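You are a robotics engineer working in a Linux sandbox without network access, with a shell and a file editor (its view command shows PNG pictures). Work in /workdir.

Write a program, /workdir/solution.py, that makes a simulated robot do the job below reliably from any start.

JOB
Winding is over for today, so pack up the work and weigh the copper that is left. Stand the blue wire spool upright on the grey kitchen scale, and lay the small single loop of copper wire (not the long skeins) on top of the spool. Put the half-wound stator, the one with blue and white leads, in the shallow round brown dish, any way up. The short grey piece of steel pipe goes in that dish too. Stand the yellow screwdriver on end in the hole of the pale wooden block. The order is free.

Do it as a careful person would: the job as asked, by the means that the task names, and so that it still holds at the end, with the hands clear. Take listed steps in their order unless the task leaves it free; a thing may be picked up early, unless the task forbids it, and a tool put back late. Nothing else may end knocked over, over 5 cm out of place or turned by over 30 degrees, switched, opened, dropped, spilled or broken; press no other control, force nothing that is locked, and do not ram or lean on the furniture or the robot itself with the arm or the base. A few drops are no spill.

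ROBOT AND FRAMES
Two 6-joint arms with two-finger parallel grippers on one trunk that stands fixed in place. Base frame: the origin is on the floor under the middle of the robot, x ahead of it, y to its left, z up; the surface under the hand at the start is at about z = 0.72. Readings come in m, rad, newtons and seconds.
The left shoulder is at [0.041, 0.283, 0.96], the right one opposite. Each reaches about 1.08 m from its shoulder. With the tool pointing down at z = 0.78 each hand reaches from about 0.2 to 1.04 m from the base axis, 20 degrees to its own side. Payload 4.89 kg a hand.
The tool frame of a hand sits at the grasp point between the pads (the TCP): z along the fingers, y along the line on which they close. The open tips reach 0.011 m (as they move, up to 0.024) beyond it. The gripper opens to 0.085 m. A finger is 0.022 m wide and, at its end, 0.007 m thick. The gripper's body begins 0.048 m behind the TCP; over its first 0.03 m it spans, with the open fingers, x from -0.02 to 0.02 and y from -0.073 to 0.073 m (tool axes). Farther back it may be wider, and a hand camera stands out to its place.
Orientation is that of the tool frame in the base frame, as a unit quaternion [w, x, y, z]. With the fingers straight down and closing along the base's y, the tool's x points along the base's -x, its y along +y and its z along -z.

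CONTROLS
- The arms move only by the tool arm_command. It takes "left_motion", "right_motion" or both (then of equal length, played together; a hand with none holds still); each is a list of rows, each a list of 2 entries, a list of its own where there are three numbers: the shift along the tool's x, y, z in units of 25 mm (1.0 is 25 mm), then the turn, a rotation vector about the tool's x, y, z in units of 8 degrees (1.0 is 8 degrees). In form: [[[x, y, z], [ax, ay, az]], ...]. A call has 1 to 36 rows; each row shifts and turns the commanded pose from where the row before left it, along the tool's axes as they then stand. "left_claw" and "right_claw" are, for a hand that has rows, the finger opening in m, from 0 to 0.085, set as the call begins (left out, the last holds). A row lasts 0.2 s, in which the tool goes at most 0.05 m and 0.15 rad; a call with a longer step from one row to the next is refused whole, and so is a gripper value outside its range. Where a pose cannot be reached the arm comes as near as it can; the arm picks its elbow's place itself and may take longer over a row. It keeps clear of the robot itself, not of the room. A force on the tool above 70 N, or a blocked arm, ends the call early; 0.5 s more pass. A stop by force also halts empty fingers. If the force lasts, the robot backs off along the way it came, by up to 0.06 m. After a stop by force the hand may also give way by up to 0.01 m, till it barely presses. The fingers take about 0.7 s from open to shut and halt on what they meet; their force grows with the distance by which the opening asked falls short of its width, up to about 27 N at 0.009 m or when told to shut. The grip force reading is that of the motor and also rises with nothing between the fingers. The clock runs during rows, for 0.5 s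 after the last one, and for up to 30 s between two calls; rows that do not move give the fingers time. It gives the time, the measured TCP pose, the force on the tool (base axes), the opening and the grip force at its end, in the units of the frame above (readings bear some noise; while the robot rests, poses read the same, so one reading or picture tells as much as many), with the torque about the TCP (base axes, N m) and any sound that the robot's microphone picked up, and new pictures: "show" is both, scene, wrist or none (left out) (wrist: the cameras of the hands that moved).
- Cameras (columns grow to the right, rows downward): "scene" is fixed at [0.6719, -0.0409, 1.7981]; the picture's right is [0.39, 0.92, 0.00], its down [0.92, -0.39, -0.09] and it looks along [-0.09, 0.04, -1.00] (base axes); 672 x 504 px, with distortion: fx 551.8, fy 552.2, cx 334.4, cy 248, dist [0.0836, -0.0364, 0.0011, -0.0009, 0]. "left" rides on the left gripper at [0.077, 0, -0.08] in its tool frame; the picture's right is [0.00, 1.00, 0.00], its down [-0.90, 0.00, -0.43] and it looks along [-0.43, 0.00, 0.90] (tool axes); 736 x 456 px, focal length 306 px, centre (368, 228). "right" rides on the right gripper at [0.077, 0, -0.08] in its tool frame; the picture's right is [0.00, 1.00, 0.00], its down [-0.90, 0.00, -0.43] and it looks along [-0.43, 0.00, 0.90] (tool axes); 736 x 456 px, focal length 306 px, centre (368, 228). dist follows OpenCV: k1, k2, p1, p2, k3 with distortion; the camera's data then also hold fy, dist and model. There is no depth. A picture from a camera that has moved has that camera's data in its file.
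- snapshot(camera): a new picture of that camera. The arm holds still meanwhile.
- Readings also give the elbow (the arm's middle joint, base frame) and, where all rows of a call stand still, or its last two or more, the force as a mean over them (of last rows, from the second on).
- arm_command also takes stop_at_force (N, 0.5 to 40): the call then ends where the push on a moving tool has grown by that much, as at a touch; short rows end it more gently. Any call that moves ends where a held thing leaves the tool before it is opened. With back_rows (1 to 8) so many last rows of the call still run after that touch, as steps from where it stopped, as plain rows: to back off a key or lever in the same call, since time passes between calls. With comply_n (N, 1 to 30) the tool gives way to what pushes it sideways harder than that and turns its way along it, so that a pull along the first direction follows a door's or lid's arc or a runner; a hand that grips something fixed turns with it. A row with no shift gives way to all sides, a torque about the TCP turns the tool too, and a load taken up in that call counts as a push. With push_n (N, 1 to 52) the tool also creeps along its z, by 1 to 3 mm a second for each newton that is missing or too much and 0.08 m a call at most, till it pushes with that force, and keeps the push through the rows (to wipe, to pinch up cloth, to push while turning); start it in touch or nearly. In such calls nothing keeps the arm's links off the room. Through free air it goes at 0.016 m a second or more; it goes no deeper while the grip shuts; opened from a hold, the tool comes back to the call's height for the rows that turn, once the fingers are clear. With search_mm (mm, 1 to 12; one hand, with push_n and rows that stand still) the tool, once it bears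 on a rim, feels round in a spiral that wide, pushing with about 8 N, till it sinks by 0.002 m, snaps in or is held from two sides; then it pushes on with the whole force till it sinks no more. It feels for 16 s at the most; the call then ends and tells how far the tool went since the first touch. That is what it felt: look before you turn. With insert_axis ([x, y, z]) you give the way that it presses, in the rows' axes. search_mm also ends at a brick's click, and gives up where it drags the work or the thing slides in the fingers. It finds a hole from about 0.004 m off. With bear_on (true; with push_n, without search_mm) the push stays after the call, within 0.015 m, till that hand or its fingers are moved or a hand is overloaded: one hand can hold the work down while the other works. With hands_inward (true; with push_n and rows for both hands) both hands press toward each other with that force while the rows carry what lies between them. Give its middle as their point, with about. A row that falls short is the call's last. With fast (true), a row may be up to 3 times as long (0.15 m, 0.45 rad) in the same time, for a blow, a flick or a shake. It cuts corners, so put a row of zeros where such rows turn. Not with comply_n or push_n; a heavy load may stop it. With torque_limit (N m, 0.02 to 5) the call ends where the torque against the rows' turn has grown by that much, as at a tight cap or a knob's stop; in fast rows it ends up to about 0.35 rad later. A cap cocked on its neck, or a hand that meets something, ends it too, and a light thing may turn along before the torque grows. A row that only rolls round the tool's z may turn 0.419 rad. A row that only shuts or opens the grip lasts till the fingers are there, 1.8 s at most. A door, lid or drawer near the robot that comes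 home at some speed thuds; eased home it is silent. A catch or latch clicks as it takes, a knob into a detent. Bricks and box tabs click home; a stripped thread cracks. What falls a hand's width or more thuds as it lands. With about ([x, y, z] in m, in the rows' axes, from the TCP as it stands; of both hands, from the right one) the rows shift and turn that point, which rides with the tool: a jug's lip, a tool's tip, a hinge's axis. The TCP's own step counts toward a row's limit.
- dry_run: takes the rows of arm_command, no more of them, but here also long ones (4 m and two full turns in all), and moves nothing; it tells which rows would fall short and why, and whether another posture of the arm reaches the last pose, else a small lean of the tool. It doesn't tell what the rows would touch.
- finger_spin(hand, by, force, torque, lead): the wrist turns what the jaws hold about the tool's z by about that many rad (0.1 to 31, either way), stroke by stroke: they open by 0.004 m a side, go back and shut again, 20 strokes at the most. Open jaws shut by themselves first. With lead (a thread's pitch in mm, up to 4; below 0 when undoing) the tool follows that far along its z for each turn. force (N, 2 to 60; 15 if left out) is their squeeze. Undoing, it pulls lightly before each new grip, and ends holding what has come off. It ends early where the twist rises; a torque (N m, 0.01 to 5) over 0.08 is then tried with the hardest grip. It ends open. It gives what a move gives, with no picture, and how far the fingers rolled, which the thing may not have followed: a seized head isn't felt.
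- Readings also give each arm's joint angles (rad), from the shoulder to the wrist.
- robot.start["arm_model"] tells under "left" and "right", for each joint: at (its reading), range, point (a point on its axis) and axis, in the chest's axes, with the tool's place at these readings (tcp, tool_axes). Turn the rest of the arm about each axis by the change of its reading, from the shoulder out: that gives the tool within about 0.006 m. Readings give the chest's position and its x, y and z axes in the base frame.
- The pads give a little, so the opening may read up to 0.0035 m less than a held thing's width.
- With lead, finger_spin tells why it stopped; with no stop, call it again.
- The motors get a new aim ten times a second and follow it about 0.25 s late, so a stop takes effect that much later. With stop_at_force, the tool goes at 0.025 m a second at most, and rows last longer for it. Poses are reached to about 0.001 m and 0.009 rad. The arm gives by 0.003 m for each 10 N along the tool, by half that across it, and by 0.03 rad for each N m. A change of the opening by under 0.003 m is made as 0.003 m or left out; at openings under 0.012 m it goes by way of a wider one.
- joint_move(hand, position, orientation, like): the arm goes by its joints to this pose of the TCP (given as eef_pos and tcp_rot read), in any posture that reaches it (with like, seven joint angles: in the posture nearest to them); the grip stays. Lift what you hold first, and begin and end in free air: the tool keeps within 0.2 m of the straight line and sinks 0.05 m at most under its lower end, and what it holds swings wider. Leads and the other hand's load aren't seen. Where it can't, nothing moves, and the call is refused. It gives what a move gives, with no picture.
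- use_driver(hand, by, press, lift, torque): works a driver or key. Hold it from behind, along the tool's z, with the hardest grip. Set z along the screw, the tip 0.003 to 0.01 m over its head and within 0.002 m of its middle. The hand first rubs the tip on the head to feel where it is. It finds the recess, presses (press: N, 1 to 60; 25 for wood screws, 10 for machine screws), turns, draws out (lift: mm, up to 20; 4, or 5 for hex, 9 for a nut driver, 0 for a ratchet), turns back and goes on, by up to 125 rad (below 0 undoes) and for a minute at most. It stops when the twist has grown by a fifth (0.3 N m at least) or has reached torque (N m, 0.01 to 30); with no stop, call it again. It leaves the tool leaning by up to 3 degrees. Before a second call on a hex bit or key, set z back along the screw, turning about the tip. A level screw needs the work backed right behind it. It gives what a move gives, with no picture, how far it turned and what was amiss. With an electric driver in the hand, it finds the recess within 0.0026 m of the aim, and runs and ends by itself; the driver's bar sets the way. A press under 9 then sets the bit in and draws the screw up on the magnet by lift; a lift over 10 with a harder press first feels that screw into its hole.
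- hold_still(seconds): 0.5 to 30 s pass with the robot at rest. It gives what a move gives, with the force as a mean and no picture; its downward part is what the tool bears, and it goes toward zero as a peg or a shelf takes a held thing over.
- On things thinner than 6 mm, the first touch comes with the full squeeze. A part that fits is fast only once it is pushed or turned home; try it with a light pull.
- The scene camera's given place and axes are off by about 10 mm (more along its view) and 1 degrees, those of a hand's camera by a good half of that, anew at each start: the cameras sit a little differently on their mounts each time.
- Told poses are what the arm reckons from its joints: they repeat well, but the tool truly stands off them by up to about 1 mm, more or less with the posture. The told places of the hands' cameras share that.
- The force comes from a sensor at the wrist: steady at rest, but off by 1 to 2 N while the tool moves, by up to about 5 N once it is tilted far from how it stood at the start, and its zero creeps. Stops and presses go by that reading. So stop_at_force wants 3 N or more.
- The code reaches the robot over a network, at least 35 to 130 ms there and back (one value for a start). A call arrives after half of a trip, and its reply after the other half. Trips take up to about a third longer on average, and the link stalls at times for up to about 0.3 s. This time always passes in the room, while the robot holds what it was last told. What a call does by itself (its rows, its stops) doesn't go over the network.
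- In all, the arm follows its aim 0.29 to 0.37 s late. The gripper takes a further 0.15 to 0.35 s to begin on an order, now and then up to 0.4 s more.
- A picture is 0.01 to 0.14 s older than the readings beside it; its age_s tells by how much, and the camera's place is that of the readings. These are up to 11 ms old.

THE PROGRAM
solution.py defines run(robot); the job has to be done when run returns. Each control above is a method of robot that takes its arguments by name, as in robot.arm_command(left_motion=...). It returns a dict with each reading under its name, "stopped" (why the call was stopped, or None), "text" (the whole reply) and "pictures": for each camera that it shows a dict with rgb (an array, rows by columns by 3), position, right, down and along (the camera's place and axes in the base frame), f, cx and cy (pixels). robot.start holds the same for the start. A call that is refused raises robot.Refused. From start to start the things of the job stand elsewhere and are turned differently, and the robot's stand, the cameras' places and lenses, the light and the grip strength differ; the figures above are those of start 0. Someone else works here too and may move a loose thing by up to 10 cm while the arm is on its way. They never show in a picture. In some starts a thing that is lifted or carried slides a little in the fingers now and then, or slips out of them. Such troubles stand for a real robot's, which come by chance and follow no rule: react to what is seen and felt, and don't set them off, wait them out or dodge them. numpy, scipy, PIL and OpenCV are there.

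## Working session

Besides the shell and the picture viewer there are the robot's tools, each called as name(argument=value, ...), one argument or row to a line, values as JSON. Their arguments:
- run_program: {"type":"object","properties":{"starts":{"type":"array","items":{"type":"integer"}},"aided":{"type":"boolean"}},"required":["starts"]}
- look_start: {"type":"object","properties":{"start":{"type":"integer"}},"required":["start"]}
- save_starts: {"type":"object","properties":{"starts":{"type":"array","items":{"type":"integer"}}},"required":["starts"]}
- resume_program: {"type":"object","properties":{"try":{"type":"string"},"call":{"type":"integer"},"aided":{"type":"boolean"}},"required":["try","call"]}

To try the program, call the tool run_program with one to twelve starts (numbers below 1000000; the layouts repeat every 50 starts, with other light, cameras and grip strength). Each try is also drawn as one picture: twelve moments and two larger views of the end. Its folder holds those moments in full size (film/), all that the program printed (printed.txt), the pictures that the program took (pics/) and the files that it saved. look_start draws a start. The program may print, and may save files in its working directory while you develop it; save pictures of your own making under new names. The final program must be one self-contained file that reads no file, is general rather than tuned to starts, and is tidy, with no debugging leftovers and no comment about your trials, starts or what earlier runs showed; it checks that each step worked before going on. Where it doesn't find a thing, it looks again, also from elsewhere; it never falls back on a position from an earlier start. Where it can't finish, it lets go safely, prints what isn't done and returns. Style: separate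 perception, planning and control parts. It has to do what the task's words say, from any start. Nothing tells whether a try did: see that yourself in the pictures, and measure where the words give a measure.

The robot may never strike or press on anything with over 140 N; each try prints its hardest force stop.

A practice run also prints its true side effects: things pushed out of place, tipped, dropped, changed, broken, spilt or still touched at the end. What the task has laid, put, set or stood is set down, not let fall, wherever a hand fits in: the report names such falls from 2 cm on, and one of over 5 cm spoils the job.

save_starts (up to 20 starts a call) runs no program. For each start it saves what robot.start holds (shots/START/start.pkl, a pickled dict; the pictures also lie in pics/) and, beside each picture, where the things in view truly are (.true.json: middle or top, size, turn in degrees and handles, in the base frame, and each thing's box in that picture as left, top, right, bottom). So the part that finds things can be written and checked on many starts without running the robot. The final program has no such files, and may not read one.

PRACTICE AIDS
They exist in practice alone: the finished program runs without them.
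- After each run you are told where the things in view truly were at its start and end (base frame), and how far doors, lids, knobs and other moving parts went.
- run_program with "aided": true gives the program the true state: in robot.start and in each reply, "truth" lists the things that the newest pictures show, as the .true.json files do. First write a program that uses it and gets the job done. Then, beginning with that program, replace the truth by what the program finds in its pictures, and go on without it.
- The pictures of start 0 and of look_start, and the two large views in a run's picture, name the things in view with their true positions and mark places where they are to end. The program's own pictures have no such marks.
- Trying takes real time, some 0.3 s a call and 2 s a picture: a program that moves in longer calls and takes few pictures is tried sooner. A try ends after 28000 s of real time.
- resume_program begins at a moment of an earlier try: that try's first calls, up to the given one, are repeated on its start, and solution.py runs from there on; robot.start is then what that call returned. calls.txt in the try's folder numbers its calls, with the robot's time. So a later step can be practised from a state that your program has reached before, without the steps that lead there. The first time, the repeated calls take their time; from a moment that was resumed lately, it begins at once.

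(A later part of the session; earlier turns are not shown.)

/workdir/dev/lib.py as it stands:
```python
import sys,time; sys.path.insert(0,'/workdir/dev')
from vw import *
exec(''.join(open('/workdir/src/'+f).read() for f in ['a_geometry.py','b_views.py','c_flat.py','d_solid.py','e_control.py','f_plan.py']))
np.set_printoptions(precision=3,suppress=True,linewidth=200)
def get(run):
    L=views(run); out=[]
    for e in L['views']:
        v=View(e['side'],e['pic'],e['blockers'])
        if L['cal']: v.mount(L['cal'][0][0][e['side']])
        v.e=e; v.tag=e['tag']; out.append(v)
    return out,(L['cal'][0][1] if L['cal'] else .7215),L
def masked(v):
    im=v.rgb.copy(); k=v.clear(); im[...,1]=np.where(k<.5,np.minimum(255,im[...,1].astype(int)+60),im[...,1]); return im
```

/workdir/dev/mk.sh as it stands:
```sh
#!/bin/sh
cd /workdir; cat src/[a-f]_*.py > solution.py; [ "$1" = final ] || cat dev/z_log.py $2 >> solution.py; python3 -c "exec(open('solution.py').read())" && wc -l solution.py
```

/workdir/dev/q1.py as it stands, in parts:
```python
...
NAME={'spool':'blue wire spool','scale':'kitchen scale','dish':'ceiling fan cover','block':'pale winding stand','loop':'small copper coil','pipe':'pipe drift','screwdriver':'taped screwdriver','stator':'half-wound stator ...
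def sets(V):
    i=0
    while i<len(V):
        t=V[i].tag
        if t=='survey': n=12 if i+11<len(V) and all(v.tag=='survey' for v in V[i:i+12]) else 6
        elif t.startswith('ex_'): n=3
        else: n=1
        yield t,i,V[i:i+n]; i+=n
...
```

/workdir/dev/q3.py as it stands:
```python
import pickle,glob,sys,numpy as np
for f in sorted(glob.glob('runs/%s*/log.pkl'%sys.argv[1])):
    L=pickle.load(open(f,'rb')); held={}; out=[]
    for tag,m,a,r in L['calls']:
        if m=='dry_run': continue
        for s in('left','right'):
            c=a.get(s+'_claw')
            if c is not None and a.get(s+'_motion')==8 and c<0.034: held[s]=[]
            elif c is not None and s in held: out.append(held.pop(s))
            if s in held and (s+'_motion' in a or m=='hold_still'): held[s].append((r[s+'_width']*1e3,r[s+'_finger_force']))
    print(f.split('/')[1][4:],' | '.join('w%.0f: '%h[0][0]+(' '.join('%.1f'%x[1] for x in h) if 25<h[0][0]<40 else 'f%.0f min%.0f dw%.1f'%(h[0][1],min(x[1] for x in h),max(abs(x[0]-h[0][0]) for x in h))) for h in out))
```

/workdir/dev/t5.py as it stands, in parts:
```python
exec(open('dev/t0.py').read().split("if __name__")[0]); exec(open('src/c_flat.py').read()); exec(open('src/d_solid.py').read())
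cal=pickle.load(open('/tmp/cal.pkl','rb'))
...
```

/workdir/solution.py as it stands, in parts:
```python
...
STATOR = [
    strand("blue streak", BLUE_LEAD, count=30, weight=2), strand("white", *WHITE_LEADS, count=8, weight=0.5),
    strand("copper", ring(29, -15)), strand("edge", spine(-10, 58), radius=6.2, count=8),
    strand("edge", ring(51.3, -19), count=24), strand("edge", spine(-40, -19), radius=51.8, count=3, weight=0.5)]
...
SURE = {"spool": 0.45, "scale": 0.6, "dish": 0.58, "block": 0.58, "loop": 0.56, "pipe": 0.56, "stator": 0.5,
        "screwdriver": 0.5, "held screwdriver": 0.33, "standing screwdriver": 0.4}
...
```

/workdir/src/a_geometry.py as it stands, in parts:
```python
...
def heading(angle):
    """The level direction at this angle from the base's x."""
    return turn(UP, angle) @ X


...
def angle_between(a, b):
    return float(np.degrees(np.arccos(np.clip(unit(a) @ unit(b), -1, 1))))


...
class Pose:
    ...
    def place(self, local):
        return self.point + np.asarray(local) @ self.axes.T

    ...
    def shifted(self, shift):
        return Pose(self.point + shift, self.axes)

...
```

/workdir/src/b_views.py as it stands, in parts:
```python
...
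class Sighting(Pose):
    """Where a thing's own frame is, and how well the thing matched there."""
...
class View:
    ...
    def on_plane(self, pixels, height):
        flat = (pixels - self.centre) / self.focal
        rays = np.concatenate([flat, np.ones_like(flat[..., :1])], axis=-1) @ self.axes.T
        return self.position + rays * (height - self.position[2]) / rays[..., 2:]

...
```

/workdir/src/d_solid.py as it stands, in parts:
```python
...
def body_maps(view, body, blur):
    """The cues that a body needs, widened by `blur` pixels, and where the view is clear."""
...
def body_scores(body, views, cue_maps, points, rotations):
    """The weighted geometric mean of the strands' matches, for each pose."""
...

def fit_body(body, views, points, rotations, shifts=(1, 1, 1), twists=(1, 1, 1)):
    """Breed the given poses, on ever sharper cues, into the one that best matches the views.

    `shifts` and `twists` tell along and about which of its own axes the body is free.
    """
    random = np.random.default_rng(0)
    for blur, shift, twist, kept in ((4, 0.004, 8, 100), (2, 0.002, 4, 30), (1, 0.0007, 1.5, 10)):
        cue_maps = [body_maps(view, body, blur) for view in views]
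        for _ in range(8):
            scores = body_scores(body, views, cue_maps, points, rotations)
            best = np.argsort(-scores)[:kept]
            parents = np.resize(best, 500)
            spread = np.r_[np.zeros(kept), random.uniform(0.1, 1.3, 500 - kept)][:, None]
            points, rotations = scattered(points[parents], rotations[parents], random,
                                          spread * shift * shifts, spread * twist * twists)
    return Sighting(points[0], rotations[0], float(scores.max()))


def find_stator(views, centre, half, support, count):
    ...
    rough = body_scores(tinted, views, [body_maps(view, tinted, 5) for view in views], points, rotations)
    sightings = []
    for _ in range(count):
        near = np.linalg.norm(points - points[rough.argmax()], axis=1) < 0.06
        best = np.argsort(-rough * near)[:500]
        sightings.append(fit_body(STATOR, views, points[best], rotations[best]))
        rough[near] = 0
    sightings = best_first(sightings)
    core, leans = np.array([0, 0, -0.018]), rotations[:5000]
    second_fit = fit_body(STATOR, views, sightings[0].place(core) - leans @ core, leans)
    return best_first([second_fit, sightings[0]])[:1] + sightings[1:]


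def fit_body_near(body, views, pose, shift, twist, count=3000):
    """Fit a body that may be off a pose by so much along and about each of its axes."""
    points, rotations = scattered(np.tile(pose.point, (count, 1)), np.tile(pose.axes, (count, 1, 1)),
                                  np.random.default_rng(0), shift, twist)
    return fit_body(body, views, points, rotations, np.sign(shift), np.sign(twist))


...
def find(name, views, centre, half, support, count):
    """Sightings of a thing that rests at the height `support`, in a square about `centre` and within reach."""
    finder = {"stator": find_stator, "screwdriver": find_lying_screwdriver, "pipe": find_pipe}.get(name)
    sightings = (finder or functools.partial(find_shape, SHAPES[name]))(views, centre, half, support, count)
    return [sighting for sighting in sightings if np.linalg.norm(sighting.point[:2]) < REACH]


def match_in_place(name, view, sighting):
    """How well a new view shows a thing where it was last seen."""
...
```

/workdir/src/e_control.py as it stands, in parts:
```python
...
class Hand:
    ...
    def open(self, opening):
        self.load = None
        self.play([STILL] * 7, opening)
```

```bash
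cd /workdir; cat > /tmp/t.py <<'E'
import sys; sys.path.insert(0,'dev')
from q1 import *
V,z,L=get('025_start52'); S=[s for s in sets(V) if s[0]=='ex_stator']; tag,i,vs=S[5]
tr=vs[-1].e['truth'][NAME['stator']]; c=vs[1].on_plane(vs[0].centre-[0,75],z)
q=find('stator',vs,c,.125,z,3)[0]
g=find('stator',S[1][2],np.array(tr['centre']),.125,z,3)[0]; g=fit_body_near(STATOR,vs,g,(.001,)*3,(1,1,1)); print(g.score,angle_between(g.axes[:,2],q.axes[:,2]))
for s in(q,g):
    print(s.place([0,0,-.018]))
    for b in(4,2,1):
        m=[body_maps(v,STATOR,b) for v in vs]
        print(b,body_scores(STATOR,vs,m,s.point[None],s.axes[None]),[round(float(body_scores([l],vs,m,s.point[None],s.axes[None])[0]),2) for l in STATOR])
E
python3 /tmp/t.py
```

```text
0.59672823285562 26.090641858722453
[0.86  0.054 0.761]
4 [0.455] [0.68, 0.89, 0.82, 0.43, 0.2, 0.23]
2 [0.506] [0.63, 0.72, 0.71, 0.52, 0.31, 0.32]
1 [0.522] [0.6, 0.58, 0.56, 0.62, 0.41, 0.38]
[0.864 0.052 0.764]
4 [0.421] [0.62, 1.02, 0.91, 0.31, 0.19, 0.19]
2 [0.521] [0.59, 0.87, 0.86, 0.42, 0.36, 0.3]
1 [0.597] [0.58, 0.72, 0.8, 0.52, 0.56, 0.43]
```

```bash
cd /workdir; python3 - <<'E'
p='src/d_solid.py'; s=open(p).read()
s=s.replace('''def fit_body(body, views, points, rotations, shifts=(1, 1, 1), twists=(1, 1, 1)):''','''# The stages of a fit: blur in pixels, scatter of place and turn, and how many poses are kept.
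STAGES = ((4, 0.004, 8, 100), (2, 0.002, 4, 30), (1, 0.0007, 1.5, 10))


def fit_body(body, views, points, rotations, shifts=(1, 1, 1), twists=(1, 1, 1), stages=STAGES):''')
s=s.replace("in ((4, 0.004, 8, 100), (2, 0.002, 4, 30), (1, 0.0007, 1.5, 10)):","in stages:")
s=s.replace('''    core, leans = np.array([0, 0, -0.018]), rotations[:5000]
    second_fit = fit_body(STATOR, views, sightings[0].place(core) - leans @ core, leans)
''','''    core, leans = np.array([0, 0, -0.018]), rotations[:8000]
    second_fit = fit_body(STATOR, views, sightings[0].place(core) - leans @ core, leans,
                          stages=((1.5, 0.002, 5, 150), (1.5, 0.002, 4, 60), STAGES[-1]))
''')
open(p,'w').write(s)
E
export OMP_NUM_THREADS=1; (python3 dev/q4.py stator 025_start52 025_start54  > /tmp/a.txt &  python3 dev/q4.py stator 025_start15 025_start59 > /tmp/b.txt; wait); cat /tmp/a.txt /tmp/b.txt
```

```text
52 stat*20s:.67(2)/.32 stat:.70(2)/.31 stat:.64(1)/.41 stat:.64(1)/.40 stat:.65(0)/.37 stat:.65(1)/.43 stat:.60(1)/.33 stat:.65(1)/.38
54 stat*19s:.65(1)/- stat:.65(1)/.42 stat:.65(1)/.38 stat:.62(1)/.40
15 stat*20s:.64(2)/.35 stat:.64(2)/.33 stat:.74(1)/.41 stat:.67(0)/.35 stat:.64(1)/.46 stat:.62(1)/.46
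59 stat*21s:.68(1)/.32 stat:.67(1)/.32 stat:.60(2)/.38 stat:.62(2)/.38
```

```bash
cd /workdir; cat > dev/q5.py <<'E'
from q1 import *
for run in sys.argv[1:]:
    V,z,L=get(run); last={}; out=[]
    for tag,i,vs in sets(V):
        if tag.startswith('ex_'): last[tag[3:]]=vs
        if tag in('st_pipe','st_stator','st_loop'):
            name=tag[3:]; ex=last[name]; t=np.array(ex[-1].e['truth'][NAME[name]]['centre'])
            q=find(name,ex,t,.05,z,1)[0]
            out.append('%s %.2f [%s] thr %.2f'%(name,match_in_place(name,vs[0],q),' '.join('%.2f'%match_in_place(name,vs[0],q.shifted(d*heading(a))if 0 else Sighting(q.point+d*heading(a),q.axes,0)) for d,a in((.012,0),(.012,90),(.03,180),(.03,270))),.8*SURE[name]))
    print(run[9:],' | '.join(out).replace('0.','.'),flush=True)
E
export OMP_NUM_THREADS=1; (python3 dev/q5.py 025_start52 025_start54 025_start55 025_start17 > /tmp/a.txt &  python3 dev/q5.py 025_start15 025_start59 025_start64 025_start72 > /tmp/b.txt; wait); cat /tmp/a.txt /tmp/b.txt; python3 -c "import pyflakes" ; dev/mk.sh
```

```text
52 pipe .59 [.23 .30 .10 .23] thr .30 | stator .61 [.35 .35 .22 .22] thr .42 | loop .66 [.43 .29 .16 .13] thr .30
54 stator .50 [.34 .33 .26 .19] thr .42 | loop .66 [.47 .27 .16 .13] thr .30
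55 pipe .61 [.25 .25 .16 .22] thr .30 | loop .65 [.44 .30 .15 .12] thr .30 | loop .52 [.44 .30 .14 .13] thr .30
17 pipe .58 [.24 .23 .15 .24] thr .30 | stator .60 [.29 .37 .25 .23] thr .42 | loop .68 [.46 .31 .15 .12] thr .30
15 stator .51 [.28 .36 .25 .22] thr .42 | stator .59 [.27 .47 .23 .28] thr .42 | loop .69 [.47 .29 .14 .13] thr .30
59 pipe .63 [.25 .27 .11 .20] thr .30 | stator .58 [.35 .37 .27 .27] thr .42 | loop .59 [.37 .26 .14 .13] thr .30
64 stator .53 [.32 .35 .25 .23] thr .42 | loop .65 [.45 .28 .16 .14] thr .30
72 pipe .64 [.26 .26 .12 .21] thr .30 | stator .59 [.36 .36 .28 .25] thr .42 | stator .56 [.30 .42 .21 .33] thr .42 | loop .63 [.42 .26 .15 .13] thr .30
1476 solution.pyTraceback (most recent call last):
  File "<string>", line 1, in <module>
    import pyflakes
ModuleNotFoundError: No module named 'pyflakes'
```

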